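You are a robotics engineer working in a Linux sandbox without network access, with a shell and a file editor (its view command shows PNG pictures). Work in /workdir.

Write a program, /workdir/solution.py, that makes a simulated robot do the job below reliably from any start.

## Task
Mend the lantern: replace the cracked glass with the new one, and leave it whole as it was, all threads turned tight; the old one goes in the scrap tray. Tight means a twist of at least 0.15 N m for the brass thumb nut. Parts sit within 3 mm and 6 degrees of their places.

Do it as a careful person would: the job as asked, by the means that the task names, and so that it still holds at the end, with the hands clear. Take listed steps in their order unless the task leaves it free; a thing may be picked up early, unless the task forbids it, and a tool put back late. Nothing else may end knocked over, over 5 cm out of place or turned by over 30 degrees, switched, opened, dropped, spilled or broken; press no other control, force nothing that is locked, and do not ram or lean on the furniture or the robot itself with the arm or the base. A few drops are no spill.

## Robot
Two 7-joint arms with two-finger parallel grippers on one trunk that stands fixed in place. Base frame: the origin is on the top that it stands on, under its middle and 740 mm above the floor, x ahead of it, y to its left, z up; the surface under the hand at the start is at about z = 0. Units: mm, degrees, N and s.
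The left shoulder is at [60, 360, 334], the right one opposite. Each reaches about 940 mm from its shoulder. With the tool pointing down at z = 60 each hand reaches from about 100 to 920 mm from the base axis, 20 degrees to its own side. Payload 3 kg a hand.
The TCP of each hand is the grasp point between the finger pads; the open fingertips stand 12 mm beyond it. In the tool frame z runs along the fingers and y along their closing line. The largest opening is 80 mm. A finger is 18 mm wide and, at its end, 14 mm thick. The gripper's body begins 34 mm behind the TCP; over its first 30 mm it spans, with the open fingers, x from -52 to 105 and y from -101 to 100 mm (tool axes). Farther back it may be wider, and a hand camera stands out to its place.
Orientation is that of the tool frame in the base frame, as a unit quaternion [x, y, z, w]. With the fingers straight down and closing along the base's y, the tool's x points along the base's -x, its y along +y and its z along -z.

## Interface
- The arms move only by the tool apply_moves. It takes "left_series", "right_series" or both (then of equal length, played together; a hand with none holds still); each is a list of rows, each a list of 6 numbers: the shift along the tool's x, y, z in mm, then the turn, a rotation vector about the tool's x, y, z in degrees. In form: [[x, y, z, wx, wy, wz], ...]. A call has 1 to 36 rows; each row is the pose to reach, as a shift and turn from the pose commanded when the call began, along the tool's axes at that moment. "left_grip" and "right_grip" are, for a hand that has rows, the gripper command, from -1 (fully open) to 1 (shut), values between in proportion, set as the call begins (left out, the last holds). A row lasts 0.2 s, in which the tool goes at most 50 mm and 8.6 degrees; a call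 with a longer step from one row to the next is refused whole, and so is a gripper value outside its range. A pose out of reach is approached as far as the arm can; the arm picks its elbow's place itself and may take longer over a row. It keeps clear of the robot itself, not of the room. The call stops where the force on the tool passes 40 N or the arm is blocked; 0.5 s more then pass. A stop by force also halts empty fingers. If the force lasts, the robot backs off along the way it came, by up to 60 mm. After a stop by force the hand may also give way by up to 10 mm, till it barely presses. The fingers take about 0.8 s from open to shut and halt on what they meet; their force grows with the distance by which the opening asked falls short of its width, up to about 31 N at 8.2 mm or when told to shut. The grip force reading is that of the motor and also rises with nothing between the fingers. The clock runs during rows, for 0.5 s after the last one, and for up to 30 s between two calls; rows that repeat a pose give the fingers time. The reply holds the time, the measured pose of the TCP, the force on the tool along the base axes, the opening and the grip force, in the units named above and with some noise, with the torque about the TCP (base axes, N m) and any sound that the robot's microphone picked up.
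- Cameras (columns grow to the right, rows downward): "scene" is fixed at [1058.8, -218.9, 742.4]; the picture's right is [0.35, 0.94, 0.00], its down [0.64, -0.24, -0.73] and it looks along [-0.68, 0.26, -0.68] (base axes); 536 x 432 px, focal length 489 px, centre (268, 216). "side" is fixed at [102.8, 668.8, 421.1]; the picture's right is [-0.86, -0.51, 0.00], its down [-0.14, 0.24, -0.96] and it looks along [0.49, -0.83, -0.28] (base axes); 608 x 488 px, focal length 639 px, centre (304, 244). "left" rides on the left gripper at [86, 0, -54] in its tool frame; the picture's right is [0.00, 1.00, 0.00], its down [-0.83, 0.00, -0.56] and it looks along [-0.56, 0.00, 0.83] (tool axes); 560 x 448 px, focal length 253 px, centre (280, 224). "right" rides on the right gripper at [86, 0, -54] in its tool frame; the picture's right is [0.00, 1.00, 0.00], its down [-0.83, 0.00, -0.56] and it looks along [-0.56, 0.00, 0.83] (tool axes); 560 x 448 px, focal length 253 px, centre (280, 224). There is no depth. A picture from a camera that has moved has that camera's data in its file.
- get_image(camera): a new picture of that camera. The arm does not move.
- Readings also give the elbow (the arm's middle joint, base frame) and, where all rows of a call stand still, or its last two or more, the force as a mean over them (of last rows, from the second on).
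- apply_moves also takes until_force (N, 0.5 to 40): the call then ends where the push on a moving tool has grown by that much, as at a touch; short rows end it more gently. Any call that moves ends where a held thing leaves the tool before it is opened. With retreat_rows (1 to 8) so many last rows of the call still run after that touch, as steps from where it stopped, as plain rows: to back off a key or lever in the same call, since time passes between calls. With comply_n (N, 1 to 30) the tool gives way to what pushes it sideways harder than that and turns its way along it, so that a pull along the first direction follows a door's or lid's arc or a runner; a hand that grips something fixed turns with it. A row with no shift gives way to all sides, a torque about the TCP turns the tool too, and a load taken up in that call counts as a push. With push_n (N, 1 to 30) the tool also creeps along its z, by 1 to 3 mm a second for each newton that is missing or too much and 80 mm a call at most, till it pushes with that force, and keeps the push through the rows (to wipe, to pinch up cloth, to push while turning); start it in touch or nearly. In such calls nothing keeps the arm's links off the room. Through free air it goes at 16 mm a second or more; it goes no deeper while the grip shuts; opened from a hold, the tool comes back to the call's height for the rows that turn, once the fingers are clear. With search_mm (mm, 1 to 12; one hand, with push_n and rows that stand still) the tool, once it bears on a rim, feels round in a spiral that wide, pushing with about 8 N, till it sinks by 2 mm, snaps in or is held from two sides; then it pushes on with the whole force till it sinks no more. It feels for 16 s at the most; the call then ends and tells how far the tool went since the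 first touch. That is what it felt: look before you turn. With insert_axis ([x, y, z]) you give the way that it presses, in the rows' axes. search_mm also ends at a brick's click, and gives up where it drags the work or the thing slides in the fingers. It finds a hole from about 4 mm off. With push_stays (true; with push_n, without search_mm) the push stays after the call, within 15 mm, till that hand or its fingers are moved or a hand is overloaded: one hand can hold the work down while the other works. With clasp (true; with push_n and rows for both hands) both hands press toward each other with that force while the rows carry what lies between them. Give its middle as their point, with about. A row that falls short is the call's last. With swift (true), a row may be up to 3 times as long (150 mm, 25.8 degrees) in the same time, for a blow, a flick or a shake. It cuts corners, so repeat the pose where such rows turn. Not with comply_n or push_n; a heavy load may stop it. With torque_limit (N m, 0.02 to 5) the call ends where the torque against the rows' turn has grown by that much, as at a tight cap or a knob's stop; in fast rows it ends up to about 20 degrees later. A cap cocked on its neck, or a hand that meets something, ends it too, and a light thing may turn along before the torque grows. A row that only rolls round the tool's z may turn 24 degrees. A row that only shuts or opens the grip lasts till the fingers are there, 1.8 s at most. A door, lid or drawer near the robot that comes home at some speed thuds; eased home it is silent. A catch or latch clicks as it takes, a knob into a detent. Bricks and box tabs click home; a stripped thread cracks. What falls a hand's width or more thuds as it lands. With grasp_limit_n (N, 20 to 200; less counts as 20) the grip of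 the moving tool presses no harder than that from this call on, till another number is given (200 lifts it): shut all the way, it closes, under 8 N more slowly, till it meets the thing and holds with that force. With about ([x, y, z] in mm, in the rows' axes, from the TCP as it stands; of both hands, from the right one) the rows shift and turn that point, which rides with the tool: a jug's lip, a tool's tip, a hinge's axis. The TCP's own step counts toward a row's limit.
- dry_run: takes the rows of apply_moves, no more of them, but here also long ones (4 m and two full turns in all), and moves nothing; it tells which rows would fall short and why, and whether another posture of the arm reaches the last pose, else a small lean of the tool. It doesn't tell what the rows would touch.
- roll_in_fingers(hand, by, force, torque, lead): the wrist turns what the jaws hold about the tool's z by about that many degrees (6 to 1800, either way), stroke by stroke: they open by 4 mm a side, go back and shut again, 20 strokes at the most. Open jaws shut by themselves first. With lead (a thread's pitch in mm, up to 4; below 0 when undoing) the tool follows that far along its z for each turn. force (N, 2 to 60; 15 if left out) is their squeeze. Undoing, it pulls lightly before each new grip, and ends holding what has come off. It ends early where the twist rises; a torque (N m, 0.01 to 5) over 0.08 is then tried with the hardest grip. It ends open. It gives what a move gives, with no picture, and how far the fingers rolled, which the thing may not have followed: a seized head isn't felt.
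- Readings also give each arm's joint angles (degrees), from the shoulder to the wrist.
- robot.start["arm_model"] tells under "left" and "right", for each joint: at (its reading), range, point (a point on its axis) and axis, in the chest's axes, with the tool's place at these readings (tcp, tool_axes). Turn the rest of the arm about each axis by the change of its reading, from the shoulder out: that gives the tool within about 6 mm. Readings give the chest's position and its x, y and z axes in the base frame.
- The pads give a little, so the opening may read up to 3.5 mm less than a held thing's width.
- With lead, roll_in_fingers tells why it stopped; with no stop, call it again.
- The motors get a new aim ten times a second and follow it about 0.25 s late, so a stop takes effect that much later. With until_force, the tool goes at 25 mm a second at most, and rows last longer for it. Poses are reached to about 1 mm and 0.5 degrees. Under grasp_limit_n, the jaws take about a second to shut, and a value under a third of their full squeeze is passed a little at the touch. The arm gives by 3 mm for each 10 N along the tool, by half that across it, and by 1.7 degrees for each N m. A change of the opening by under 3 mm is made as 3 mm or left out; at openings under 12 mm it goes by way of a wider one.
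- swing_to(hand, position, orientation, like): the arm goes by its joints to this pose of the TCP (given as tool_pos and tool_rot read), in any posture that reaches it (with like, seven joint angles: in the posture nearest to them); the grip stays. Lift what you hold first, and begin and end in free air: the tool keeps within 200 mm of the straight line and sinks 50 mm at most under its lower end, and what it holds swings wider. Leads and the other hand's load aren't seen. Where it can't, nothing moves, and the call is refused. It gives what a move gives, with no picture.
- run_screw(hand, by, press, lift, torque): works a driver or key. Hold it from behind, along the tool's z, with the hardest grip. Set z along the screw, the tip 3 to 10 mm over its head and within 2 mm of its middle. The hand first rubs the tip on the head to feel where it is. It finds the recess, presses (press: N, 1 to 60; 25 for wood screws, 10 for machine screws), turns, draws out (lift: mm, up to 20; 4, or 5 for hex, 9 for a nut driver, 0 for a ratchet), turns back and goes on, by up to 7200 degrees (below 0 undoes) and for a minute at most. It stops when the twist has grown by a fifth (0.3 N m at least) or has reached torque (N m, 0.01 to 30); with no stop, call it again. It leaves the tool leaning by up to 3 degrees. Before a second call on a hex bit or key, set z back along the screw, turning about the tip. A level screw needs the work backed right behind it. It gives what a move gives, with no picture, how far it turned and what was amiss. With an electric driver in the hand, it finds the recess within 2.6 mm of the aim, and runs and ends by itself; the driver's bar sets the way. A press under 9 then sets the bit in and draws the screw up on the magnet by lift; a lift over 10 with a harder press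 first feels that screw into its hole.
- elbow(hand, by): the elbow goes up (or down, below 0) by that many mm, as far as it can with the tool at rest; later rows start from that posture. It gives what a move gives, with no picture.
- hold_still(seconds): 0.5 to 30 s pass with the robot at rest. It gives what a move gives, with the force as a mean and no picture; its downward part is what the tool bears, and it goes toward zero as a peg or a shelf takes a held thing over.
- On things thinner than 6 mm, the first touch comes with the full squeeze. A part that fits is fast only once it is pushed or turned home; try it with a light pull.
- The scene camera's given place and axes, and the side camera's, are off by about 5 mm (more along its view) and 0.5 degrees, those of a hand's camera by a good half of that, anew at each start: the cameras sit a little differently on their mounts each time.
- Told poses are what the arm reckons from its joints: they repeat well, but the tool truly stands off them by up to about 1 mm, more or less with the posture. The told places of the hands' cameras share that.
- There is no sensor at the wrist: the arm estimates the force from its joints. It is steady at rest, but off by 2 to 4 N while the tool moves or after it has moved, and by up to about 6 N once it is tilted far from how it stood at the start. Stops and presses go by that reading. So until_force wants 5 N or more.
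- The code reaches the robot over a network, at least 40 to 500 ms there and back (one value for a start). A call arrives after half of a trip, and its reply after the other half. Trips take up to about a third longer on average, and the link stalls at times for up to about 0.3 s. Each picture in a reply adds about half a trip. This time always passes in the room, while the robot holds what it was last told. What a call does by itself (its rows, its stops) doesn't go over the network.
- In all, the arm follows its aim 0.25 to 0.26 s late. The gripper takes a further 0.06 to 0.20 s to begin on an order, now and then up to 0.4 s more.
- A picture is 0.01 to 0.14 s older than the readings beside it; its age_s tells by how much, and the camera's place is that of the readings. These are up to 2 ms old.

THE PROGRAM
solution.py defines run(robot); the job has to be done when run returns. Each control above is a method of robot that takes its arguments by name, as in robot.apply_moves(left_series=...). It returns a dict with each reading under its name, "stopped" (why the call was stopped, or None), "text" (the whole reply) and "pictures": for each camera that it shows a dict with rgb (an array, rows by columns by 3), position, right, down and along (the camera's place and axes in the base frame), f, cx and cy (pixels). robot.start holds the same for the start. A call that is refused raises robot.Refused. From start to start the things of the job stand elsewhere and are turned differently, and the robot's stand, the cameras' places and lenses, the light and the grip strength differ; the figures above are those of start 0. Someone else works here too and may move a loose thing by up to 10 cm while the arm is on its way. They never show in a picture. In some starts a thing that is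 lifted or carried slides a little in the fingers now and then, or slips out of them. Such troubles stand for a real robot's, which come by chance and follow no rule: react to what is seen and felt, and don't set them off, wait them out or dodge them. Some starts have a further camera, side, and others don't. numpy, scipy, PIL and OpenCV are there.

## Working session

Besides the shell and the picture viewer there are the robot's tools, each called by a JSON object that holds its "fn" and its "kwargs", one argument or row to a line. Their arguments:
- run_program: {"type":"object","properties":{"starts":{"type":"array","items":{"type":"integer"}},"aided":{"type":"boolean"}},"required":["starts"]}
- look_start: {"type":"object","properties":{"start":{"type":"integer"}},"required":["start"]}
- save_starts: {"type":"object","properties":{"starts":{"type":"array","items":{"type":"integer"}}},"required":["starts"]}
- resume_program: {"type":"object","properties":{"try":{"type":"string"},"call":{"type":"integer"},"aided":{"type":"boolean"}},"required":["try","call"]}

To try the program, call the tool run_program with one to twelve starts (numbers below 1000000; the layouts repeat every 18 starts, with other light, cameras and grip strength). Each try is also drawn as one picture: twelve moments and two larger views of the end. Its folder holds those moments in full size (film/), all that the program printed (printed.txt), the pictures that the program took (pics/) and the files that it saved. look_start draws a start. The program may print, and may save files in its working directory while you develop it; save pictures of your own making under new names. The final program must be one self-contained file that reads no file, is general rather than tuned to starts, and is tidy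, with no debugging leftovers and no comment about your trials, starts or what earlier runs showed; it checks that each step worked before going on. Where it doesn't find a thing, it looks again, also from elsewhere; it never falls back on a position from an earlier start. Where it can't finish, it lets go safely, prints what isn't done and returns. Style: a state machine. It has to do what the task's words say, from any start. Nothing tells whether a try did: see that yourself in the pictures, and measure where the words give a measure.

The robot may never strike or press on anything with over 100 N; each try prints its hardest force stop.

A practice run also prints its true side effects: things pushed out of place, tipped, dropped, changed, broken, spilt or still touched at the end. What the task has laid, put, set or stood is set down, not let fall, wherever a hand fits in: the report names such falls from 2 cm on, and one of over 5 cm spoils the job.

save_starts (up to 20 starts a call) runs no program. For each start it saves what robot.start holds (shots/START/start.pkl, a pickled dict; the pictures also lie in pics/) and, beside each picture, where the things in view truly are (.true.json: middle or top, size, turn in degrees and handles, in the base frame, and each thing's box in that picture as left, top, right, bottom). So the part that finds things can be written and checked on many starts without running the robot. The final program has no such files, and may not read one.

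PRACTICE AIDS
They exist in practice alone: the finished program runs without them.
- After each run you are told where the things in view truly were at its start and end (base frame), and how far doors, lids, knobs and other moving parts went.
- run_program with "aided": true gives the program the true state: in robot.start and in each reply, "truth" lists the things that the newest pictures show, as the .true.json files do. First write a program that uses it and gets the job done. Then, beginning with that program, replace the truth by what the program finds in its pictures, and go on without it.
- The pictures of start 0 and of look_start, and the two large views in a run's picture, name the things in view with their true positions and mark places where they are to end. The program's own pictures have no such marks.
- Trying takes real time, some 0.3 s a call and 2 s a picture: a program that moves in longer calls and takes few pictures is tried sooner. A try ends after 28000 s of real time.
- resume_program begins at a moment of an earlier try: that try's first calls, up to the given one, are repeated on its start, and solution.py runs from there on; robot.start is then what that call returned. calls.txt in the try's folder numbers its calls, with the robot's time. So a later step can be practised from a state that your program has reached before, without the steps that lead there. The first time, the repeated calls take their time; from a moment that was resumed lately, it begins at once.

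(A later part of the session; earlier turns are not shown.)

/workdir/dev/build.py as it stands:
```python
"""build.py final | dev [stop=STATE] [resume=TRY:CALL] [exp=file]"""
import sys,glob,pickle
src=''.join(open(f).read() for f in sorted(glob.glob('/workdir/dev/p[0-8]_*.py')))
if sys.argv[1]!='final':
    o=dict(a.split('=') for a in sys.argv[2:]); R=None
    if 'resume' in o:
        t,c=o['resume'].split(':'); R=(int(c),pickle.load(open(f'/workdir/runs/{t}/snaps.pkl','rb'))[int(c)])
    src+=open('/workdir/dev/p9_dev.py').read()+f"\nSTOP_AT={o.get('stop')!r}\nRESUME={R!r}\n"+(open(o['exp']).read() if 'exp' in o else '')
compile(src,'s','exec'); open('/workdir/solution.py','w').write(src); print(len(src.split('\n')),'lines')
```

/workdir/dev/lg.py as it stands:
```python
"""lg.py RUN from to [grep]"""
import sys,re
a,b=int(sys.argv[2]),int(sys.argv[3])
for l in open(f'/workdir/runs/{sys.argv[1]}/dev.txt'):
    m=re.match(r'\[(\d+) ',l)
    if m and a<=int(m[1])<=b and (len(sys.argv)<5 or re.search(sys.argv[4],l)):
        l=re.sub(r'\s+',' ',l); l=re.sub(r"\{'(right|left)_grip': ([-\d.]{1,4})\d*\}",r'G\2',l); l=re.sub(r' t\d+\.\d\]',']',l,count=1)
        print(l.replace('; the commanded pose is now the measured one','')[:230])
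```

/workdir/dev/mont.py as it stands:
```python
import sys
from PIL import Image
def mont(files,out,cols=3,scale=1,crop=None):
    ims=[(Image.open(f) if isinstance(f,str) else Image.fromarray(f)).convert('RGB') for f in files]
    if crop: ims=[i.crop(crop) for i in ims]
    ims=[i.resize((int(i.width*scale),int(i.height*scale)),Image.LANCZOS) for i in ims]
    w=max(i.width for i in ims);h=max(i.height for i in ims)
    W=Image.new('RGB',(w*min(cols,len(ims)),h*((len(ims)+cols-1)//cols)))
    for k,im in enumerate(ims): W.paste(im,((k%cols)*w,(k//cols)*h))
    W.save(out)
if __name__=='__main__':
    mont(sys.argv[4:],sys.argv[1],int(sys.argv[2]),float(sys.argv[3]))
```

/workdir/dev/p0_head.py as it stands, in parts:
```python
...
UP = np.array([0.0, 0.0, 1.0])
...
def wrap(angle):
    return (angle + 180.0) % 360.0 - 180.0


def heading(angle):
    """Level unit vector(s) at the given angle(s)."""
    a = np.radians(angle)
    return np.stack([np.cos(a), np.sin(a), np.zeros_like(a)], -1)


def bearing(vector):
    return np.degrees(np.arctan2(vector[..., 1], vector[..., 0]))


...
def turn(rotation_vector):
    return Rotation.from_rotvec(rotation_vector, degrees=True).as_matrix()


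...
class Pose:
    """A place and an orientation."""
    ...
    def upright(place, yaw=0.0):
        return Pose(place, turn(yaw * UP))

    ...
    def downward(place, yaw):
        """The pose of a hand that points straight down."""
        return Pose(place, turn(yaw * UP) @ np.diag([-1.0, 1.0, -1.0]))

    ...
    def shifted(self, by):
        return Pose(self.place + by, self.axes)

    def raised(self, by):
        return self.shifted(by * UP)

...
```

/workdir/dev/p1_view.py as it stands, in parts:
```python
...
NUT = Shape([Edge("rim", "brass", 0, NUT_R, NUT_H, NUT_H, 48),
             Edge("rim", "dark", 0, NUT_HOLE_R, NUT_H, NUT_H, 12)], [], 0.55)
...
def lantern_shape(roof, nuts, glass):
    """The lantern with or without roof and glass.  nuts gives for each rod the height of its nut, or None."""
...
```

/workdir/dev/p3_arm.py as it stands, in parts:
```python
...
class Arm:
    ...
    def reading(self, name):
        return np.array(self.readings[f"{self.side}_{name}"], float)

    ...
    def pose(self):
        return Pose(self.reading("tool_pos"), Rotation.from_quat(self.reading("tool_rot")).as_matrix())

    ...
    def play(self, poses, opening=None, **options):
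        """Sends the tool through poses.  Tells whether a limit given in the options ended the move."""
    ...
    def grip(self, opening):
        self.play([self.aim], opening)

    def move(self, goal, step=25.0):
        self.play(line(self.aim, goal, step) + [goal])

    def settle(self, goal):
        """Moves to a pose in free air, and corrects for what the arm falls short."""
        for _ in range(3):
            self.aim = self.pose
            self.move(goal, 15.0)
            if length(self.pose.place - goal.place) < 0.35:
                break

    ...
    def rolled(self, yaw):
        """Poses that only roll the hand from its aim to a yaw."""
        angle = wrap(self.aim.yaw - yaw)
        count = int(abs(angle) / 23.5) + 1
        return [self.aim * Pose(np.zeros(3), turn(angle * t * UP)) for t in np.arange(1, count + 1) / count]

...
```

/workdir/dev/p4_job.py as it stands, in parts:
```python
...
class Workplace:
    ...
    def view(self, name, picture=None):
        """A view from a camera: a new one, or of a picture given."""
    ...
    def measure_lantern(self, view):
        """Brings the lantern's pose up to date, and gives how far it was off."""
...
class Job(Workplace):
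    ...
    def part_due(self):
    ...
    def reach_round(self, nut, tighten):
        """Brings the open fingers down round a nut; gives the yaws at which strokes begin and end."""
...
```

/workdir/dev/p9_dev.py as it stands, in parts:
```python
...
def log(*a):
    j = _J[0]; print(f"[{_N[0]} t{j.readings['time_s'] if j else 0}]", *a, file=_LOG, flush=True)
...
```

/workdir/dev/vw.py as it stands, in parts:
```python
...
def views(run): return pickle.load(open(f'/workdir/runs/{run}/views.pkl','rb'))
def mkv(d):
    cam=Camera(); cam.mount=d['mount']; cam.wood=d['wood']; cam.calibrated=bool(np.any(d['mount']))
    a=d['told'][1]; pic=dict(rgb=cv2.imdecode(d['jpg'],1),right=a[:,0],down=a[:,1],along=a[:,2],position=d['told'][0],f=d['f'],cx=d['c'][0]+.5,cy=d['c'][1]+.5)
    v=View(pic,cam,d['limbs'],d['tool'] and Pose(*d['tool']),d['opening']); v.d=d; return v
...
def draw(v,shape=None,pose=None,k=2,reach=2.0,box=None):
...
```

```bash
cd /workdir; python3 dev/lg.py 014_start2 168 204 | grep -v BAD | cut -c1-200; echo; python3 dev/lg.py 014_start2 24 56 | cut -c1-200 | tail -22
```

```text
[168] fit NUT [29] [638.2 9.5 0. ] y-148.0 t0.0 d[-0.3 0.5 0. ] s0.96 ok thumb nut [501.0, -74.0, 137.0] y135.0 t0 | thumb nut [637.0, 9.0, 6.0] y-124.0 t0 
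[168] STATE UNSCREW nut dry 8 real 316 
[170] r 22 G0.05 [501.5 -74.8 210.7] y-259.8 tilt0.3 F[2.7, 1.3, 1.1] Tz0.02 w38.4 g0.0 
[171] fit LANTERN [30] [462.7 -35.1 0. ] y-224.9 t0.0 d[0.2 0.1 0. ] s0.97 ok tern foot [462.0, -35.0, 71.0] y135.0 t0 
[172] r 11 [501.4 -73.8 174.7] y-189.5 tilt0.3 F[1.1, 0.7, 0.5] Tz-0.04 w38.4 g0.1 
[173] r 2 [501.5 -73.6 173.9] y-189.9 tilt0.0 F[1.4, 1.0, 0.7] Tz0.0 w38.4 g0.0 
[174] r 2 [501.6 -73.8 173.9] y-189.9 tilt0.0 F[1.4, 0.9, 0.7] Tz0.0 w38.4 g0.2 
[176] r 4 [502.2 -74.3 173.7] y-259.9 tilt0.2 F[1.3, 1.0, 0.2] Tz0.02 w38.4 g0.0 
[177] fit NUT [31, 32] [501.7 -73.9 131. ] y-224.9 t0.0 d[0. 0.1 0. ] s1.00 ok thumb nut [501.0, -74.0, 137.0] y135.0 t0 | thumb nut [637.0, 9.0, 6.0] y-124.0 t0 
[178] r 2 [501.2 -73.7 162.1] y-259.8 tilt0.3 F[1.9, 0.0, 1.5] Tz0.0 w38.4 g0.0 
[179] r 2 [502.3 -74.3 162.2] y-259.8 tilt0.3 F[2.4, 0.4, 0.1] Tz-0.01 w38.4 g0.1 
[180] r 2 [501.4 -74. 161.8] y-259.8 tilt0.3 F[1.2, 1.9, 0.3] Tz-0.04 w38.4 g0.1 
[181] r 6 {'until_force': 7.0} [501.3 -73.4 145.1] y-259.8 tilt0.3 F[1.7, 1.6, 0.7] Tz0.01 w38.4 g0.1 
[182] r 4 G1.0 [500.5 -73.9 145.2] y-190.4 tilt0.7 F[1.5, 3.8, 1.0] Tz-0.23 w22.4 g41.3 
[183] r 4 G0.19 [502.4 -75.3 146.2] y-260.3 tilt0.0 F[4.1, -2.8, 1.1] Tz0.21 w32.6 g0.1 
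[184] r 4 G1.0 [502.7 -74.3 146.6] y-189.6 tilt0.5 F[5.1, -1.1, 2.6] Tz-0.1 w0.0 g31.6 
[184] PRINT UNSCREW: the fingers missed the nut 
[185] r 1 G0.75 [502.5 -74.9 145.9] y-189.9 tilt0.1 F[4.1, -1.8, 0.9] Tz-0.08 w9.9 g0.1 
[186] r 5 {'until_force': 15.0} [501.3 -73.5 166.5] y-190.1 tilt0.1 F[1.7, 0.5, 0.0] Tz0.02 w9.9 g0.1 
[186] STATE UNSCREW nut dry 9 real 343 
[188] r 14 G0.05 [500.9 -73.8 209.5] y-260.2 tilt0.5 F[3.2, 0.4, 0.1] Tz-0.05 w38.1 g0.0 
[189] fit LANTERN [33] [438.9 -52.6 0. ] y-168.5 t0.0 d[ 1.2 -2.6 0. ] s0.94 ok tern foot [438.0, -53.0, 71.0] y-168.0 t0 
[189] fit LANTERN [33] [438.9 -52.6 0. ] y-168.5 t0.0 d[ 1.2 -2.6 0. ] s0.94 ok tern foot [438.0, -53.0, 71.0] y-168.0 t0 
[191] r 11 [492.2 -41.3 210.1] y-203.8 tilt0.2 F[1.6, 0.2, 1.0] Tz-0.04 w38.1 g0.1 
[192] r 11 [492.5 -41.7 173.8] y-133.3 tilt0.0 F[1.3, 0.1, 1.0] Tz0.04 w38.1 g0.0 
[193] r 2 [492.5 -41.7 173.8] y-133.5 tilt0.0 F[1.2, 0.1, 1.0] Tz0.04 w38.1 g0.1 
[194] r 2 [493.2 -41.2 173.7] y-133.5 tilt0.0 F[1.4, 2.0, 1.2] Tz0.04 w38.1 g0.2 
[196] r 4 [493.5 -41.1 174.3] y-203.8 tilt0.3 F[1.2, 0.8, -0.1] Tz0.02 w38.1 g0.0 
[197] fit NUT [34, 35] [492.9 -41.9 131.3] y-168.5 t0.0 d[ 0.1 -0.2 0.2] s0.90 ok thumb nut [492.0, -42.0, 137.0] y-165.0 t0 | thumb nut [637.0, 9.0, 6.0] y-124.0 t0 
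[198] r 2 [492.9 -41.9 162.2] y-203.2 tilt0.4 F[0.7, 1.3, 0.5] Tz0.09 w38.1 g0.1 
[199] r 6 {'until_force': 7.0} [492.8 -41.8 146.2] y-203.2 tilt0.4 F[1.2, 1.5, 1.1] Tz0.02 w38.1 g0.1 
[200] r 4 G1.0 [492.5 -41.9 146.4] y-133.2 tilt0.3 F[2.7, -0.2, 0.3] Tz0.07 w23.8 g41.0 
[201] r 4 G0.19 [492.7 -42.1 146.7] y-203.8 tilt0.3 F[1.9, 1.6, -1.0] Tz0.12 w32.0 g0.1 
[202] r 4 G1.0 [492.6 -41.9 146.7] y-133.1 tilt0.2 F[1.2, 0.5, -0.1] Tz0.08 w22.4 g40.9 
[203] r 4 G0.19 [492.9 -42.3 146.4] y-203.7 tilt0.0 F[2.8, 0.7, 0.5] Tz-0.04 w32.6 g0.1 
[204] r 4 G1.0 [492.7 -41.9 146.6] y-133.0 tilt0.1 F[1.3, -1.2, 0.7] Tz0.09 w23.8 g41.5 

[34] r 2 [421.8 3.6 161.6] y-69.9 tilt0.2 F[0.5, 0.0, 2.2] Tz-0.05 w37.7 g0.0 
[35] r 6 {'until_force': 7.0} [422.4 3.7 148.2] y-70.0 tilt0.4 F[-0.4, 0.1, 4.7] Tz-0.03 w37.7 g0.0 
[36] r 4 G1.0 [422.5 3. 148.6] y-9.9 tilt0.4 F[2.4, 0.2, 5.8] Tz0.1 w22.4 g40.7 
[37] r 4 G0.19 [422. 3.2 146.4] y-69.9 tilt0.2 F[1.7, 0.5, 1.5] Tz0.04 w32.6 g0.0 
[38] r 4 G1.0 [421.9 2.5 146.7] y-9.4 tilt0.1 F[0.5, -2.8, 3.3] Tz-0.03 w23.8 g40.5 
[39] r 4 G0.19 [421.9 3.3 146.5] y-70.2 tilt0.1 F[1.5, 0.5, 1.6] Tz-0.04 w31.6 g0.0 
[40] r 4 G1.0 [421.4 2.8 146.7] y-9.6 tilt0.3 F[-2.7, -3.0, 2.8] Tz0.09 w23.8 g40.8 
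[41] r 4 G0.19 [422.2 3.5 146.4] y-70.0 tilt0.3 F[0.4, 0.4, 0.9] Tz0.03 w32.0 g0.0 
[42] r 4 G1.0 [421.8 2.8 146.5] y-9.9 tilt0.4 F[1.3, 0.4, 1.6] Tz0.12 w22.4 g41.9 
[43] r 4 G0.19 [421.8 3. 146.5] y-70.3 tilt0.1 F[1.1, 1.1, 1.1] Tz0.01 w32.6 g0.1 
[44] r 4 G1.0 [421.2 2.7 146.5] y-9.8 tilt0.2 F[0.9, -2.7, 1.5] Tz0.0 w23.8 g41.0 
[45] r 1 G0.19 [421.7 3.2 145.9] y-9.6 tilt0.2 F[1.1, 1.3, 2.0] Tz-0.06 w32.0 g0.0 
[47] r 4 [421.8 3.4 146. ] y-69.9 tilt0.3 F[1.5, 0.4, 0.1] Tz0.04 w32.0 g0.0 
[48] fit NUT [13, 14] [422.3 2.9 132.2] y-224.8 t0.0 d[ 0.8 -0.6 1. ] s0.85 ok thumb nut [500.0, -74.0, 137.0] y135.0 t0 | thumb nut [422.0, 3.0, 138.0] y72.0 t0 
[49] r 2 [422.1 3.2 147. ] y-69.8 tilt0.3 F[1.3, 1.2, 0.5] Tz-0.04 w32.0 g0.0 
[50] r 2 [422.4 2.8 147.5] y-70.3 tilt0.4 F[0.6, 2.0, 1.1] Tz0.02 w32.0 g0.1 
[51] r 4 G1.0 [422.2 2.3 147.4] y-9.6 tilt0.1 F[-1.0, -0.2, 1.6] Tz0.02 w23.8 g40.4 
[52] r 4 G0.19 [422.6 2.7 147.5] y-70.2 tilt0.3 F[2.1, 1.0, 0.5] Tz0.1 w31.6 g0.0 
[53] r 4 G1.0 [422.2 2.4 147.6] y-10.0 tilt0.3 F[-2.9, 0.1, 2.5] Tz0.04 w22.4 g41.3 
[54] r 4 G0.19 [422.5 2.4 147.5] y-70.2 tilt0.3 F[1.2, 1.0, 1.9] Tz0.08 w32.6 g0.1 
[55] r 4 G1.0 [422.4 2.2 147.6] y-10.1 tilt0.3 F[1.6, 1.0, 0.9] Tz0.04 w23.8 g40.9 
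[56] r 4 G0.19 [422.5 2.6 147.5] y-70.5 tilt0.1 F[0.8, 1.2, 0.9] Tz0.03 w32.0 g0.2 
```

```bash
cd /workdir; for s in 0 1 2 3 4; do echo s$s; grep -E "fit LANTERN.* ok|STATE (UNS|TIG|PICK_UP roof|SEAT_G|SET_N)" runs/014_start$s/dev.txt | sed -E 's/.*STATE ([A-Z_]+).*/\1/; s/.*tern foot \[([-0-9.]+), ([-0-9.]+).*\] y([-0-9.]+).*/(\1,\2,\3)/; s/\.0//g' | uniq | tr '\n' ' '; echo; done; cat dev/xlib.py | head -60
```

```text
s0
(389,-35,135) UNSCREW (389,-35,135) UNSCREW (393,-37,136) PICK_UP (392,-39,138) 
s1
(460,-35,135) UNSCREW (460,-35,135) UNSCREW (462,-35,135) PICK_UP (465,-37,138) SEAT_GLASS (465,-37,138) SEAT_GLASS (465,-37,138) SEAT_GLASS (465,-37,138) SEAT_GLASS (465,-37,138) SEAT_GLASS (465,-37,138) 
s2
(460,-35,135) UNSCREW (460,-35,135) UNSCREW (462,-35,135) UNSCREW (438,-53,-168) PICK_UP (440,-54,-167) SEAT_GLASS (440,-54,-167) PICK_UP (440,-54,-167) SET_NUT (440,-54,-167) SET_NUT (440,-54,-167) TIGHTEN (440,-54,-167) TIGHTEN (459,-86,151) SET_NUT (459,-86,149) SET_NUT (459,-86,149) SET_NUT (459,-86,149) SET_NUT (459,-86,149) SET_NUT (459,-86,149) SET_NUT (459,-86,149) 
s3
(495,-71,135) UNSCREW (495,-71,135) UNSCREW (496,-69,138) PICK_UP (492,-72,135) SEAT_GLASS (492,-72,135) PICK_UP (492,-72,135) SET_NUT (492,-72,135) TIGHTEN (492,-72,135) SET_NUT (485,-74,130) TIGHTEN (485,-74,130) TIGHTEN (500,-60,76) TIGHTEN (528,-61,18) TIGHTEN (540,-93,-44) TIGHTEN (519,-116,-105) TIGHTEN 
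s4
(495,-71,135) UNSCREW (495,-71,135) UNSCREW (497,-71,141) PICK_UP (497,-73,141) SEAT_GLASS (497,-73,141) PICK_UP (497,-73,141) SET_NUT (497,-73,141) TIGHTEN (497,-73,141) TIGHTEN (494,-78,141) TIGHTEN (495,-98,124) TIGHTEN (485,-108,116) SET_NUT (472,-117,100) TIGHTEN (472,-117,100) TIGHTEN (493,-101,75) 
import numpy as np, pickle, time
from scipy.spatial.transform import Rotation as Rot

def down(yaw):
    """tool pointing down; yaw = direction (deg) in which the camera looks (tool -x)"""
    return Rot.from_euler('z', yaw, degrees=True) * Rot.from_quat([0,1,0,0])

class X:
    def __init__(s, robot):
        s.r = robot; s.last = robot.start; s.log=[]; s.n=0; s.cmd={}
    def call(s, name, show=False, **k):
        try:
            r = getattr(s.r, name)(**k)
        except s.r.Refused as e:
            print('REFUSED', name, e); return None
        s.n+=1
        if name in('roll_in_fingers','swing_to') or r.get('stopped') or any(a in k for a in('push_n','comply_n','until_force','torque_limit')): s.cmd={}
        s.last = {**s.last, **r}
        if show: print('>>', s.n, name, {a:b for a,b in k.items() if 'series' not in a}, ' | '.join(l for l in r['text'].split('\n') if not l.startswith(('left_','right_','chest','time_s','left joints','right joints'))))
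        return r
    def pose(s,h):
        return np.array(s.last[h+'_tool_pos']), Rot.from_quat(s.last[h+'_tool_rot'])
    def st(s,h,tag=''):
        l=s.last; p,R=s.pose(h)
        m=R.as_matrix()
        print(f"[{s.n}] {tag} t={l['time_s']} p={p} yaw={np.degrees(np.arctan2(-m[1,0],-m[0,0])):.1f} zax={np.round(m[:,2],3)} F={l[h+'_contact_force']} T={l[h+'_wrist_torque']} w={l[h+'_grip_width']} g={l[h+'_grasp_force']} stop={l['stopped']}")
    def move(s,h,p=None,R=None,step=30,astep=7,hold=1,grip=None,show=False,**k):
        p0,R0=s.cmd.get(h) or s.pose(h)
        p=p0 if p is None else np.array(p,float); R=R0 if R is None else R
        d=R0.inv().apply(p-p0); w=(R0.inv()*R).as_rotvec(degrees=True)
        n=max(1,int(np.ceil(max(np.linalg.norm(d)/step,np.linalg.norm(w)/astep))))
        if n+hold>36:
            s.move(h,(p0+p)/2,R0*Rot.from_rotvec(w/2,degrees=True),step,astep,0,grip,show,**k)
            return s.move(h,p,R,step,astep,hold,grip,show,**k)
        rows=[[float(v) for v in np.r_[d,w]*min(1,(i+1)/n)] for i in range(n+hold)]
        k[h+'_series']=rows
        if grip is not None: k[h+'_grip']=grip
        s.cmd[h]=(p,R)
        return s.call('apply_moves',show=show,**k)
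    def grip(s,h,width,n=1,show=False,**k):
        k[h+'_series']=[[0]*6]*n; k[h+'_grip']=float(np.clip(1-width/40,-1,1))
        return s.call('apply_moves',show=show,**k)
    def pic(s,cam,tag=''):
        r=s.call('get_image',camera=cam)
        s.log.append(dict(tag=tag,cam=cam,pic=r['pictures'][cam],state={k:v for k,v in s.last.items() if k not in('pictures','arm_model')}))
        return r['pictures'][cam]
    def save(s):
        pickle.dump(s.log,open('log.pkl','wb'))
    def truth(s,name):
        t=s.last['truth']
        t=t['things'] if isinstance(t,dict) else t
        return [x for x in t if x['name']==name]
    def tr(s,*names):
        print('    truth:', ' | '.join(f"{t['name'][-9:]} {t.get('centre')} y{t.get('yaw')} t{t.get('tilt')}" for n in names for t in s.truth(n)))
    def sh(s,h,tag=''):
        l=s.last; p,R=s.pose(h); m=R.as_matrix()
        return f"{tag} p={p} y={np.degrees(np.arctan2(-m[1,0],-m[0,0])):.1f} F={l[h+'_contact_force']} Tz={l[h+'_wrist_torque'][2]} w={l[h+'_grip_width']} g={l[h+'_grasp_force']}"+(' STOP' if l['stopped'] else '')
```

```bash
cd /workdir; cat > dev/x1.py <<'E'
def yaws(j):
    r=j.robot.get_image(camera='right'); t=r['truth']
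    f=[x for x in t if 'foot' in x['name']]; n=[x for x in t if 'nut' in x['name'] and x['centre'][2]>100]
    return (f[0]['yaw'],f[0]['centre'][:2]) if f else None,[x['yaw'] for x in n]
def tz(j,arm):
    r=j.robot.hold_still(seconds=0.5); j.readings.update(r)
    return f"Tz{r['right_wrist_torque'][2]} F{r['right_contact_force']} w{r['right_grip_width']} y{arm.pose.yaw:.1f}"
def experiment(j):
    arm=j.main; nut=j.part_due()
    begin,end=j.reach_round(nut,False)
    mid=(begin+end)/2
    arm.play(arm.rolled(mid)); base=arm.aim
    log('X open',tz(j,arm),yaws(j))
    for press,sign,n in ((0,1,7),(0,-1,12),(10,-1,6),(20,-1,6),(20,1,12)):
        arm.grip(0.0); arm.move(arm.aim.raised(-press*0.3)); log('X grip press',press,tz(j,arm))
        for k in range(n):
            arm.play(arm.rolled(arm.aim.yaw+sign*3)*2)
            log('X',press,sign,f"T{arm.reading('wrist_torque')[2]}",tz(j,arm),yaws(j))
        arm.grip(32.0); log('X open',tz(j,arm))
        arm.move(arm.aim.raised(press*0.3))
        j.measure_lantern(j.view('right'))
        mid=float(bearing(j.lantern.place-j.lantern(nut.seat)))
        arm.settle(Pose.downward(j.lantern(nut.seat)+15*UP,mid))
    arm.grip(0.0)
    for k in range(8):
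        arm.move(arm.aim.shifted(1.0*heading(mid))); log('X slide',tz(j,arm),yaws(j))
    for k in range(10):
        arm.move(arm.aim.raised(1.0)); log('X lift',tz(j,arm),arm.pose.place)
    arm.move(arm.aim.raised(-10)); arm.grip(32)
E
python3 dev/build.py dev resume=014_start2:168 exp=dev/x1.py
```

```text
1620 lines
```

{"fn": "resume_program", "kwargs": {
  "try": "014_start2",
  "call": 168,
  "aided": true
}}

```text
start 2: the program ran to its end; ended at 419 s after 236 calls; force stops 0; side effects: none; picture: runs/015_start2/film.png
truly, at the start (base frame, mm): glass middle [354.0, 132.0, 55.0], turned 0.0 degrees; lantern roof middle [460.0, -35.0, 161.0], turned 135.0 degrees; brass thumb nut middle [498.0, -74.0, 137.0], turned 135.0 degrees; brass thumb nut middle [421.0, 3.0, 137.0], turned 135.0 degrees; cracked glass middle [460.0, -35.0, 73.0], turned 135.0 degrees; lantern scrap top [639.0, -162.0, 4.0], turned 156.0 degrees; scrap tray middle [639.0, -162.0, 18.0], turned 156.0 degrees; lantern foot middle [460.0, -35.0, 71.0], turned 135.0 degrees
truly, at the end (base frame, mm): glass middle [354.0, 132.0, 55.0], turned 0.0 degrees; lantern roof middle [458.0, -30.0, 161.0], turned 138.0 degrees; brass thumb nut middle [500.0, -67.0, 137.0], turned 148.0 degrees; brass thumb nut middle [637.0, 9.0, 6.0], turned -124.0 degrees; cracked glass middle [458.0, -31.0, 73.0], turned 139.0 degrees; lantern scrap top [639.0, -162.0, 4.0], turned 156.0 degrees; lantern foot middle [459.0, -31.0, 71.0], turned 139.0 degrees; scrap tray middle [639.0, -162.0, 18.0], turned 156.0 degrees; leaflet middle [250.0, -149.0, 133.0], turned 143.0 degrees
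```

```bash
cd /workdir; grep "\] X" runs/015_start2/dev.txt | sed -E 's/^\[[0-9]+ t[0-9.]+\] X //' | cut -c1-150
```

```text
open Tz0.04 F[1.7, 1.7, 0.4] w38.4 y-225.1 ((135.0, [462.0, -35.0]), [135.0])
grip press 0 Tz0.04 F[3.2, 2.6, 0.4] w24.1 y-225.1
0 1 T-0.16 Tz-0.08 F[1.7, -0.4, 1.2] w24.1 y-222.1 ((135.0, [462.0, -35.0]), [138.0])
0 1 T-0.1 Tz-0.05 F[1.1, 1.5, 2.0] w24.1 y-219.0 ((135.0, [462.0, -35.0]), [141.0])
0 1 T-0.24 Tz-0.21 F[2.5, 1.9, 0.0] w24.1 y-216.4 ((135.0, [462.0, -35.0]), [144.0])
0 1 T-0.32 Tz0.01 F[3.2, 1.1, -0.6] w24.1 y-213.2 ((135.0, [462.0, -35.0]), [147.0])
0 1 T-0.04 Tz-0.15 F[3.8, 2.2, 0.6] w24.1 y-210.0 ((136.0, [462.0, -35.0]), [150.0])
0 1 T-0.07 Tz-0.03 F[2.6, 0.3, 0.6] w24.1 y-207.2 ((136.0, [462.0, -35.0]), [153.0])
0 1 T-0.02 Tz-0.03 F[2.4, 0.7, 1.2] w24.1 y-204.0 ((136.0, [462.0, -35.0]), [156.0])
open Tz-0.04 F[2.4, 0.7, 1.2] w32.0 y-204.0
grip press 0 Tz-0.02 F[0.7, -0.2, -0.2] w22.4 y-224.3
0 -1 T0.02 Tz0.02 F[2.2, 1.4, 0.5] w22.4 y-227.5 ((136.0, [462.0, -35.0]), [155.0])
0 -1 T0.04 Tz-0.02 F[2.4, 0.5, 0.6] w22.4 y-230.3 ((136.0, [462.0, -35.0]), [152.0])
0 -1 T0.0 Tz0.0 F[2.6, 0.5, -0.1] w22.4 y-233.1 ((136.0, [462.0, -35.0]), [149.0])
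0 -1 T0.23 Tz0.02 F[-0.3, -0.2, 2.7] w22.4 y-236.1 ((136.0, [462.0, -35.0]), [146.0])
0 -1 T0.2 Tz0.12 F[0.7, -0.3, 2.3] w22.4 y-239.3 ((136.0, [462.0, -35.0]), [143.0])
0 -1 T0.12 Tz0.08 F[1.2, -1.0, 1.4] w22.4 y-242.1 ((136.0, [462.0, -35.0]), [141.0])
0 -1 T0.15 Tz0.06 F[2.0, 0.5, 0.4] w22.4 y-245.1 ((136.0, [462.0, -35.0]), [138.0])
0 -1 T0.09 Tz0.19 F[0.7, 1.7, 1.2] w22.4 y-248.1 ((136.0, [462.0, -35.0]), [135.0])
0 -1 T0.32 Tz0.11 F[1.8, 0.7, 0.9] w22.4 y-250.8 ((136.0, [462.0, -35.0]), [132.0])
0 -1 T0.41 Tz0.28 F[2.8, 1.4, 0.1] w22.4 y-253.7 ((136.0, [462.0, -35.0]), [130.0])
0 -1 T0.55 Tz0.22 F[2.8, -0.3, 0.1] w22.4 y-256.7 ((136.0, [462.0, -35.0]), [127.0])
0 -1 T0.41 Tz0.21 F[0.7, 0.9, 0.7] w22.4 y-259.9 ((135.0, [462.0, -35.0]), [125.0])
open Tz0.03 F[1.2, 0.5, 0.1] w32.6 y-260.3
grip press 10 Tz0.22 F[-1.1, -4.0, 9.2] w23.5 y-224.9
10 -1 T0.44 Tz0.23 F[-0.7, -5.4, 7.5] w23.8 y-227.6 ((135.0, [462.0, -34.0]), [125.0])
10 -1 T0.37 Tz0.31 F[0.7, -2.3, 6.1] w24.1 y-230.4 ((135.0, [462.0, -34.0]), [125.0])
10 -1 T0.3 Tz0.3 F[0.5, -1.7, 5.4] w24.1 y-233.5 ((135.0, [462.0, -34.0]), [124.0])
10 -1 T0.21 Tz0.16 F[-0.3, -2.8, 6.4] w24.1 y-236.6 ((135.0, [462.0, -34.0]), [124.0])
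10 -1 T0.2 Tz0.09 F[0.4, -3.2, 7.0] w24.1 y-239.5 ((135.0, [462.0, -34.0]), [123.0])
10 -1 T0.19 Tz0.18 F[0.2, -2.2, 5.2] w24.1 y-242.5 ((135.0, [462.0, -34.0]), [123.0])
open Tz0.02 F[1.7, 0.9, -0.2] w32.0 y-242.5
grip press 20 Tz0.15 F[-5.9, -7.3, 16.9] w23.5 y-224.7
20 -1 T0.5 Tz0.32 F[-3.9, -6.2, 16.3] w23.8 y-227.1 ((135.0, [463.0, -34.0]), [123.0])
20 -1 T0.44 Tz0.37 F[-3.7, -4.1, 12.2] w23.8 y-230.3 ((135.0, [463.0, -34.0]), [122.0])
20 -1 T0.26 Tz0.24 F[-3.0, -5.3, 15.1] w24.1 y-233.2 ((135.0, [463.0, -34.0]), [122.0])
20 -1 T0.28 Tz0.17 F[-1.7, -7.2, 14.9] w24.1 y-236.6 ((135.0, [463.0, -34.0]), [121.0])
20 -1 T0.25 Tz0.12 F[-1.8, -3.4, 11.3] w24.1 y-239.5 ((135.0, [463.0, -34.0]), [118.0])
20 -1 T0.26 Tz0.21 F[-1.2, -3.2, 12.6] w24.1 y-242.3 ((135.0, [463.0, -34.0]), [116.0])
open Tz-0.04 F[2.5, 1.1, 0.8] w32.0 y-242.3
grip press 20 Tz0.25 F[-4.8, -6.7, 17.9] w22.4 y-224.7
20 1 T-0.13 Tz-0.12 F[-3.1, -3.8, 16.4] w22.4 y-221.9 ((136.0, [463.0, -34.0]), [116.0])
20 1 T-0.34 Tz-0.18 F[-2.9, -3.3, 16.5] w22.4 y-219.8 ((136.0, [463.0, -34.0]), [117.0])
20 1 T-0.53 Tz-0.31 F[-0.9, -2.4, 14.8] w22.8 y-216.8 ((137.0, [464.0, -34.0]), [118.0])
20 1 T-0.26 Tz-0.2 F[-1.4, -2.6, 16.2] w22.8 y-213.4 ((137.0, [464.0, -35.0]), [120.0])
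20 1 T-0.22 Tz-0.13 F[0.1, -1.6, 14.7] w22.8 y-210.5 ((137.0, [464.0, -35.0]), [123.0])
20 1 T-0.32 Tz-0.25 F[-1.2, -2.4, 14.2] w22.8 y-207.5 ((137.0, [464.0, -35.0]), [126.0])
20 1 T-0.27 Tz-0.24 F[2.9, -2.0, 12.9] w22.8 y-204.4 ((137.0, [464.0, -34.0]), [129.0])
20 1 T-0.26 Tz-0.24 F[2.9, -1.4, 11.8] w22.8 y-201.4 ((137.0, [464.0, -34.0]), [132.0])
20 1 T-0.38 Tz-0.25 F[2.0, -1.6, 13.3] w22.8 y-198.5 ((137.0, [464.0, -34.0]), [135.0])
20 1 T-0.24 Tz-0.12 F[2.4, -2.6, 11.9] w22.8 y-195.2 ((137.0, [464.0, -34.0]), [139.0])
20 1 T-0.2 Tz-0.2 F[3.1, -2.8, 11.3] w22.8 y-192.5 ((137.0, [464.0, -34.0]), [142.0])
20 1 T-0.17 Tz-0.14 F[2.9, -1.9, 12.5] w22.4 y-189.2 ((137.0, [464.0, -34.0]), [145.0])
open Tz-0.06 F[2.1, 0.7, 0.6] w32.6 y-189.3
slide Tz0.03 F[3.4, -1.1, 0.1] w23.8 y-222.8 ((137.0, [464.0, -34.0]), [146.0])
slide Tz-0.01 F[6.2, -0.6, 0.1] w23.8 y-222.9 ((137.0, [464.0, -34.0]), [145.0])
slide Tz0.04 F[5.5, -3.1, 0.1] w23.8 y-222.9 ((137.0, [464.0, -34.0]), [145.0])
slide Tz0.03 F[7.5, -1.9, 0.7] w23.8 y-223.1 ((137.0, [463.0, -34.0]), [145.0])
slide Tz0.03 F[7.8, -2.9, 0.8] w23.8 y-222.9 ((137.0, [462.0, -33.0]), [146.0])
slide Tz0.02 F[8.4, -2.8, 1.0] w23.8 y-223.1 ((137.0, [461.0, -33.0]), [146.0])
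slide Tz0.03 F[7.4, -3.8, 0.6] w23.8 y-223.1 ((138.0, [461.0, -32.0]), [146.0])
slide Tz-0.02 F[8.3, -2.3, 1.0] w23.8 y-223.1 ((138.0, [460.0, -31.0]), [146.0])
lift Tz0.02 F[7.1, -2.2, 1.0] w23.8 y-223.1 [500.6 -68.6 145.2]
lift Tz0.02 F[7.5, -1.8, -1.0] w23.8 y-223.1 [500.2 -68.3 145.3]
lift Tz0.03 F[6.5, -2.1, -2.4] w23.8 y-223.1 [499.5 -67.8 146. ]
lift Tz0.04 F[5.9, -1.1, -3.4] w23.8 y-223.1 [499.2 -68.1 146.1]
lift Tz0.01 F[3.5, -0.1, -8.4] w23.8 y-222.8 [498.6 -66.6 146.8]
lift Tz0.02 F[2.3, 1.5, -12.0] w23.8 y-222.9 [498.4 -66.7 147. ]
lift Tz0.04 F[0.5, 1.3, -12.7] w23.8 y-222.8 [497.9 -66.2 148. ]
lift Tz0.01 F[1.2, 2.3, -14.9] w23.8 y-222.7 [498.2 -66.  148.9]
lift Tz-0.04 F[1.1, 3.1, -14.1] w23.8 y-222.7 [498.3 -66.2 149.9]
lift Tz-0.06 F[1.3, 3.2, -14.1] w23.8 y-222.8 [497.9 -66.  150.5]
```

```bash
cd /workdir; grep -c -i "heard\|crack'" runs/015_start2/dev.txt
cat > dev/x2.py <<'E'
def yaws(j):
    r=j.robot.get_image(camera='right'); t=r['truth']
    f=[x for x in t if 'foot' in x['name']]; n=[x for x in t if 'nut' in x['name'] and x['centre'][2]>100]
    return f[0]['yaw'],wrap(n[0]['yaw']-f[0]['yaw'])
def roll(arm,by,step,**o):
    n=max(int(round(abs(by)/step)),1); a=arm.aim; y0=arm.pose.yaw
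    st=arm.play([a*Pose(np.zeros(3),turn(-by*(k+1)/n*UP)) for k in range(n)],**o)
    return st,round(wrap(arm.pose.yaw-y0),1),float(arm.reading('wrist_torque')[2]),arm.opening
def experiment(j):
    arm=j.main; nut=j.part_due()
    begin,end=j.reach_round(nut,False)
    def place(swing):
        arm.grip(32.0); j.measure_lantern(j.view('right'))
        mid=float(bearing(j.lantern.place-j.lantern(nut.seat)))
        arm.settle(Pose.downward(j.lantern(nut.seat)+15*UP,mid+swing)); arm.grip(0.0)
    for loose,(lim,step) in zip((4,8,12,23,4,6,8,12),((0.2,4),(0.3,4),(0.25,2),(0.25,8),(0.15,4),(0.2,2),(0.35,2),(0.2,8))):
        place(-25); a=yaws(j); r=roll(arm,46,loose); log('X loosen',loose,a,r,yaws(j))
        for k in range(3):
            place(30); r=roll(arm,-64,step,torque_limit=lim); log('X   tighten',lim,step,r,yaws(j))
            if k and r[0]: break
        rel=yaws(j)[1]; place(0)
        for k in range(3):
            if abs(rel)>1: roll(arm,-rel,2); rel=yaws(j)[1]
    arm.grip(32)
E
python3 dev/build.py dev resume=014_start2:168 exp=dev/x2.py
```

```text
0
1615 lines
```

{"fn": "resume_program", "kwargs": {
  "try": "014_start2",
  "call": 168,
  "aided": true
}}

```text
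start 2: the program ran to its end; ended at 489 s after 269 calls; force stops 0; side effects: none; picture: runs/016_start2/film.png
truly, at the start (base frame, mm): glass middle [354.0, 132.0, 55.0], turned 0.0 degrees; lantern roof middle [460.0, -35.0, 161.0], turned 135.0 degrees; brass thumb nut middle [498.0, -74.0, 137.0], turned 135.0 degrees; brass thumb nut middle [421.0, 3.0, 137.0], turned 135.0 degrees; cracked glass middle [460.0, -35.0, 73.0], turned 135.0 degrees; lantern scrap top [639.0, -162.0, 4.0], turned 156.0 degrees; scrap tray middle [639.0, -162.0, 18.0], turned 156.0 degrees; lantern foot middle [460.0, -35.0, 71.0], turned 135.0 degrees
truly, at the end (base frame, mm): glass middle [354.0, 132.0, 55.0], turned 0.0 degrees; lantern roof middle [466.0, -31.0, 161.0], turned 142.0 degrees; brass thumb nut middle [511.0, -66.0, 137.0], turned 141.0 degrees; brass thumb nut middle [637.0, 9.0, 6.0], turned -124.0 degrees; cracked glass middle [468.0, -32.0, 73.0], turned 143.0 degrees; lantern scrap top [639.0, -162.0, 4.0], turned 156.0 degrees; lantern foot middle [467.0, -32.0, 71.0], turned 142.0 degrees; scrap tray middle [639.0, -162.0, 18.0], turned 156.0 degrees; leaflet middle [250.0, -149.0, 133.0], turned 143.0 degrees
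```

```bash
cd /workdir; grep "\] X\|Error\|Trouble" runs/016_start2/dev.txt | sed -E 's/^\[[0-9]+ t[0-9.]+\] X //' | cut -c1-150
```

```text
loosen 4 (136.0, 0.0) (False, 45.8, 0.11, 22.4) (136.0, 42.0)
  tighten 0.2 4 (True, -45.1, -0.15, 22.4) (136.0, 6.0)
  tighten 0.2 4 (True, -7.7, -0.13, 22.4) (136.0, -1.0)
loosen 8 (137.0, -1.0) (False, 46.0, 0.04, 22.4) (137.0, 43.0)
  tighten 0.3 4 (True, -54.3, -0.27, 22.4) (137.0, -2.0)
  tighten 0.3 4 (True, -9.7, -0.14, 22.4) (137.0, -2.0)
loosen 12 (138.0, -2.0) (False, 46.0, -0.05, 22.4) (138.0, 43.0)
  tighten 0.25 2 (True, -46.2, -0.03, 22.4) (138.0, 5.0)
  tighten 0.25 2 (True, -8.0, -0.2, 22.4) (138.0, -1.0)
loosen 23 (138.0, -1.0) (False, 46.1, 0.02, 22.4) (138.0, 45.0)
  tighten 0.25 8 (True, -45.8, 0.0, 22.4) (138.0, 6.0)
  tighten 0.25 8 (True, -14.3, -0.3, 22.4) (138.0, -7.0)
loosen 4 (140.0, -1.0) (False, 46.0, 0.09, 22.4) (140.0, 43.0)
  tighten 0.15 4 (True, -46.5, -0.09, 22.4) (140.0, 4.0)
  tighten 0.15 4 (True, -4.6, -0.14, 22.4) (140.0, 1.0)
loosen 6 (140.0, 2.0) (False, 45.6, -0.02, 22.4) (140.0, 45.0)
  tighten 0.2 2 (True, -52.1, 0.01, 22.4) (141.0, 0.0)
  tighten 0.2 2 (True, -8.5, -0.26, 22.4) (141.0, -2.0)
loosen 8 (141.0, 0.0) (False, 46.0, -0.06, 22.4) (141.0, 45.0)
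  tighten 0.35 2 (True, -52.3, 0.11, 22.4) (141.0, 0.0)
  tighten 0.35 2 (True, -15.1, -0.11, 22.4) (142.0, -8.0)
loosen 12 (142.0, 0.0) (False, 45.7, 0.06, 22.4) (142.0, 44.0)
  tighten 0.2 8 (True, -43.8, 0.02, 22.4) (142.0, 7.0)
  tighten 0.2 8 (True, -8.4, -0.22, 22.4) (142.0, -1.0)
```

```bash
cd /workdir
python3 dev/lg.py 014_start1 368 402 | grep -v BAD | cut -c1-215; python3 dev/lg.py 014_start2 650 711 "fit|until" | cut -c1-170
```

```text
[368] r 8 [ 536.8 -213.6 174.3] y48.2 tilt0.1 F[0.9, 2.1, -2.0] Tz0.11 w75.2 g0.1 
[368] STATE PICK_UP new glass dry 14 real 667 
[370] r 19 G-1.0 [403.1 157.7 172.4] y71.3 tilt0.2 F[0.1, 1.0, -0.2] Tz0.3 w80.1 g0.0 
[371] fit GLASS [62] [400.7 156. 0. ] y0.0 t0.0 d[-1.3 -1. 0. ] s0.78 ok glass [400.0, 156.0, 55.0] y-89.0 t0 | ked glass [537.0, -214.0, 59.0] y26.0 t0 
[372] r 4 [400.2 155.4 132.1] y71.4 tilt0.3 F[0.3, 3.8, -0.4] Tz0.48 w80.1 g0.0 
[373] r 2 [401.1 156.5 132.3] y71.8 tilt0.2 F[-1.5, 1.4, -0.4] Tz0.41 w80.1 g0.0 
[374] r 2 [400.6 155.8 131.6] y71.3 tilt0.2 F[2.1, 2.0, -1.8] Tz0.28 w80.1 g0.1 
[375] r 8 {'until_force': 7.0} [400.6 155.8 96.7] y71.3 tilt0.2 F[0.9, 2.1, 0.0] Tz0.46 w80.1 g0.0 
[376] fit GLASS [63] [400.4 155.9 0. ] y0.0 t0.0 d[-0.3 -0. 0. ] s0.76 ok glass [400.0, 156.0, 55.0] y-89.0 t0 | ked glass [537.0, -214.0, 59.0] y26.0 t0 
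[377] r 2 [400.6 155.6 96.9] y71.8 tilt0.3 F[1.0, 1.3, 0.0] Tz0.43 w80.1 g0.0 
[378] r 2 [399.6 155.5 96.9] y71.3 tilt0.2 F[0.9, 2.8, -0.2] Tz0.43 w80.1 g0.2 
[379] r 2 [400.5 156.7 96.7] y71.3 tilt0.2 F[1.2, 3.0, -0.9] Tz0.41 w80.1 g0.3 
[380] r 1 G1.0 [400.4 156.7 96.7] y71.3 tilt0.2 F[1.1, 2.8, -0.6] Tz0.39 w55.7 g29.9 
[381] r 4 {'until_force': 12.0} [401.1 156.5 113.1] y71.3 tilt0.2 F[0.8, 1.1, -3.7] Tz0.14 w55.7 g30.5 
[382] fit GLASS [64] [401.2 155. 16.9] y71.3 t0.2 d[ 0.1 -0.7 0.5] s0.84 ok glass [401.0, 156.0, 72.0] y-89.0 t0 | ked glass [537.0, -214.0, 59.0] y26.0 t0 
[382] STATE SEAT_GLASS new glass dry 15 real 681 
[384] r 32 [465.6 -36.8 184. ] y-199.5 tilt0.4 F[-1.0, 2.3, -3.9] Tz-0.02 w54.8 g27.3 
[385] fit LANTERN [65] [465.2 -37.4 0. ] y-222.2 t0.0 d[-0.2 -0.3 0. ] s0.36 ok tern foot [465.0, -37.0, 71.0] y138.0 t0 
[386] r 2 [463.5 -37.6 184.3] y-199.5 tilt0.5 F[-0.5, 1.4, -0.9] Tz0.04 w54.8 g27.8 
[387] r 2 [464.4 -37.5 183.5] y-199.5 tilt0.4 F[1.2, 1.1, -0.5] Tz0.19 w54.8 g27.3 
[388] r 2 [464.3 -37.5 184.8] y-200.0 tilt0.3 F[1.0, 1.4, -2.4] Tz0.2 w54.8 g27.6 
[389] r 13 {'until_force': 7.0} [464.6 -37.5 180. ] y-200.0 tilt0.3 F[1.6, 1.0, -0.8] Tz0.29 w54.8 g26.5 stopped in row 3 (right hand): the force on the tool changed by as much as was asked; the commanded pose now l
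[389] PRINT SEAT_GLASS: the glass does not go into its seat 
[390] r 3 {'until_force': 15.0} [463.6 -37.9 190.1] y-200.0 tilt0.3 F[0.7, 1.6, -2.0] Tz0.0 w54.8 g27.9 
[390] STATE SEAT_GLASS new glass dry 16 real 697 
[392] r 4 [463.7 -37.6 184.1] y-200.0 tilt0.4 F[1.0, 1.8, -0.8] Tz0.3 w54.8 g27.4 
[393] PRINT SEAT_GLASS: the lantern is not in sight 
[394] r 3 {'until_force': 15.0} [463.6 -37.3 194.3] y-200.0 tilt0.4 F[0.2, 1.4, -2.6] Tz0.03 w54.8 g27.3 
[394] STATE SEAT_GLASS new glass dry 17 real 702 
[396] r 4 [463.3 -37.3 184.4] y-200.0 tilt0.4 F[1.7, 0.1, 0.1] Tz0.38 w54.8 g27.8 
[397] fit LANTERN [67] [465.4 -37.2 0. ] y-221.6 t0.0 d[0.1 0.2 0. ] s0.43 ok tern foot [465.0, -37.0, 71.0] y138.0 t0 
[398] r 2 [464.4 -37.1 183.9] y-200.5 tilt0.3 F[2.1, 0.9, -1.1] Tz0.4 w54.8 g27.4 
[399] r 2 [464.3 -37.4 184.9] y-200.0 tilt0.3 F[0.4, 2.3, -0.2] Tz0.22 w54.8 g27.4 
[400] r 2 [464.4 -37.3 184.1] y-200.0 tilt0.3 F[0.7, 1.9, 0.5] Tz0.21 w54.8 g27.4 
[401] r 13 {'until_force': 7.0} [464.8 -37.5 180.1] y-200.0 tilt0.3 F[3.6, 2.8, -1.0] Tz0.35 w54.8 g27.6 stopped in row 3 (right hand): the force on the tool changed by as much as was asked; the commanded pose now l
[401] PRINT SEAT_GLASS: the glass does not go into its seat 
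[402] r 3 {'until_force': 15.0} [464.6 -37.9 190.1] y-200.0 tilt0.3 F[0.6, 0.8, -4.2] Tz-0.06 w54.8 g27.5 
[402] STATE SEAT_GLASS new glass dry 18 real 712 
[650] r 3 {'until_force': 15.0} [ 504.9 -115.1 169.1] y-174.0 tilt1.2 F[1.2, 0.7, 0.1] Tz-0.04 w22.8 g24.0 
[653] fit LANTERN [115] [460. -85.5 0. ] y-210.6 t0.0 d[-0. 0.4 0. ] s0.91 ok tern foot [459.0, -86.0, 71.0] y149.0 t0 
[658] fit ROD_TIP [116, 117] [ 507.3 -114.2 0. ] y0.0 t0.0 d[ 0.1 -0.6 0. ] s1.00 ok tern foot [459.0, -86.0, 71.0] y149.0 t0 
[658] fit NUT [117] [ 510. -111.8 163.3] y-175.8 t2.3 d[1.4 0.2 0.9] s0.58 ok thumb nut [506.0, -112.0, 167.0] y-108.0 t1 | thumb nut [412.0, -58.0, 137.0] y102.0 t0 
[662] r 11 {'until_force': 6.0} [ 504.8 -115.2 158.8] y-175.9 tilt2.1 F[1.1, 2.3, 0.8] Tz0.02 w22.8 g23.8 stopped in row 5 (right hand): the force on the tool changed by 
[663] r 3 {'until_force': 15.0} [ 504.7 -115.6 169.4] y-175.9 tilt2.1 F[2.3, 0.1, -0.5] Tz-0.01 w22.8 g24.0 
[666] fit LANTERN [118] [459.7 -86.1 0. ] y-210.7 t0.0 d[-0.3 0.1 0. ] s1.00 ok tern foot [459.0, -86.0, 71.0] y149.0 t0 
[672] fit ROD_TIP [119, 120] [ 507.3 -114. 0. ] y0.0 t0.0 d[0.3 0.1 0. ] s1.00 ok tern foot [459.0, -86.0, 71.0] y149.0 t0 
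[672] fit NUT [120] [ 508.7 -110. 163. ] y-175.8 t2.5 d[-0.5 0.1 0.1] s0.60 ok thumb nut [505.0, -110.0, 167.0] y-108.0 t2 | thumb nut [412.0, -58.0, 137.0] y102.0 t0 
[676] r 11 {'until_force': 6.0} [ 504.7 -114.5 159.1] y-175.9 tilt2.8 F[1.9, 0.5, 1.6] Tz0.05 w22.8 g24.0 stopped in row 4 (right hand): the force on the tool changed by 
[677] r 3 {'until_force': 15.0} [ 504.2 -114.7 169.3] y-175.9 tilt2.8 F[1.4, 0.4, -0.5] Tz0.0 w22.8 g24.0 
[680] fit LANTERN [121] [460.1 -85.8 0. ] y-210.8 t0.0 d[0.1 0.1 0. ] s0.91 ok tern foot [459.0, -86.0, 71.0] y149.0 t0 
[686] fit ROD_TIP [122, 123] [ 507.4 -114.1 0. ] y0.0 t0.0 d[ 0. -0.1 0. ] s1.00 ok tern foot [459.0, -86.0, 71.0] y149.0 t0 
[686] fit NUT [123] [ 510.1 -110.6 162.7] y-176.1 t2.8 d[ 1.2 -0.1 0.5] s0.58 ok thumb nut [505.0, -111.0, 166.0] y-108.0 t2 | thumb nut [412.0, -58.0, 137.0] y102.0 t0 
[690] r 12 {'until_force': 6.0} [ 503.3 -114.7 158.8] y-175.8 tilt2.5 F[2.6, 1.1, 0.9] Tz0.02 w22.8 g24.1 stopped in row 5 (right hand): the force on the tool changed by 
[691] r 3 {'until_force': 15.0} [ 503.7 -114.6 173.5] y-175.9 tilt2.5 F[3.1, 0.3, 0.4] Tz0.06 w22.8 g23.8 
[694] fit LANTERN [124] [460.2 -85.8 0. ] y-210.6 t0.0 d[0.1 0.2 0. ] s0.94 ok tern foot [459.0, -86.0, 71.0] y149.0 t0 
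[700] fit ROD_TIP [125, 126] [ 507.5 -114.1 0. ] y0.0 t0.0 d[-0.1 -0.3 0. ] s1.00 ok tern foot [459.0, -86.0, 71.0] y149.0 t0 
[700] fit NUT [126] [ 509.5 -109.6 162.9] y-176.0 t3.1 d[-0.3 -0.2 0.3] s0.54 BAD thumb nut [505.0, -110.0, 166.0] y-108.0 t2 | thumb nut [412.0, -58.0, 137.0] y102.0 t0 
[701] r 3 {'until_force': 15.0} [ 504.9 -110.4 187.4] y-175.9 tilt2.5 F[1.4, 0.6, 0.0] Tz0.03 w22.8 g24.3 
[704] fit LANTERN [127] [460.2 -86. 0. ] y-210.6 t0.0 d[-0.1 -0.2 0. ] s0.91 ok tern foot [459.0, -86.0, 71.0] y149.0 t0 
[710] fit ROD_TIP [128, 129] [ 507.3 -114. 0. ] y0.0 t0.0 d[-0.2 0. 0. ] s1.00 ok tern foot [459.0, -86.0, 71.0] y149.0 t0 
[710] fit NUT [129] [ 509.8 -109.6 162.4] y-176.0 t3.2 d[-0.2 0. -0.1] s0.54 BAD thumb nut [505.0, -110.0, 166.0] y-108.0 t3 | thumb nut [412.0, -58.0, 137.0] y102.0 t0 
[711] r 3 {'until_force': 15.0} [ 506.5 -110.7 187.2] y-175.5 tilt2.6 F[2.1, 1.5, -2.0] Tz0.01 w22.8 g23.6 
```

```bash
cd /workdir; cat > /tmp/a.py <<'E'
import sys; sys.path.insert(0,'/workdir/dev')
from vw import *
V=views('014_start2'); ims=[]
for n in (111,114,79):
    v=mkv(V[n]); P=Pose.upright(v.tool.place-15*UP)
    ims.append(draw(v,NUT,P,4,box=(200,220,360,400)))
V=views('014_start1')
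v=mkv(V[65]); ims.append(draw(v,lantern_shape(False,[None,None],False),Pose.upright((465.2,-37.4,0),138),1.6)[:720] if 0 else cv2.resize(draw(v,lantern_shape(False,[None,None],False),Pose.upright((465.2,-37.4,0),138),2),(900,720)))
mont(ims[:3],'/workdir/v/a.png',3,0.8); mont(ims[3:],'/workdir/v/b.png',1,1)
E
python3 /tmp/a.py
```

```text
(no output)
```

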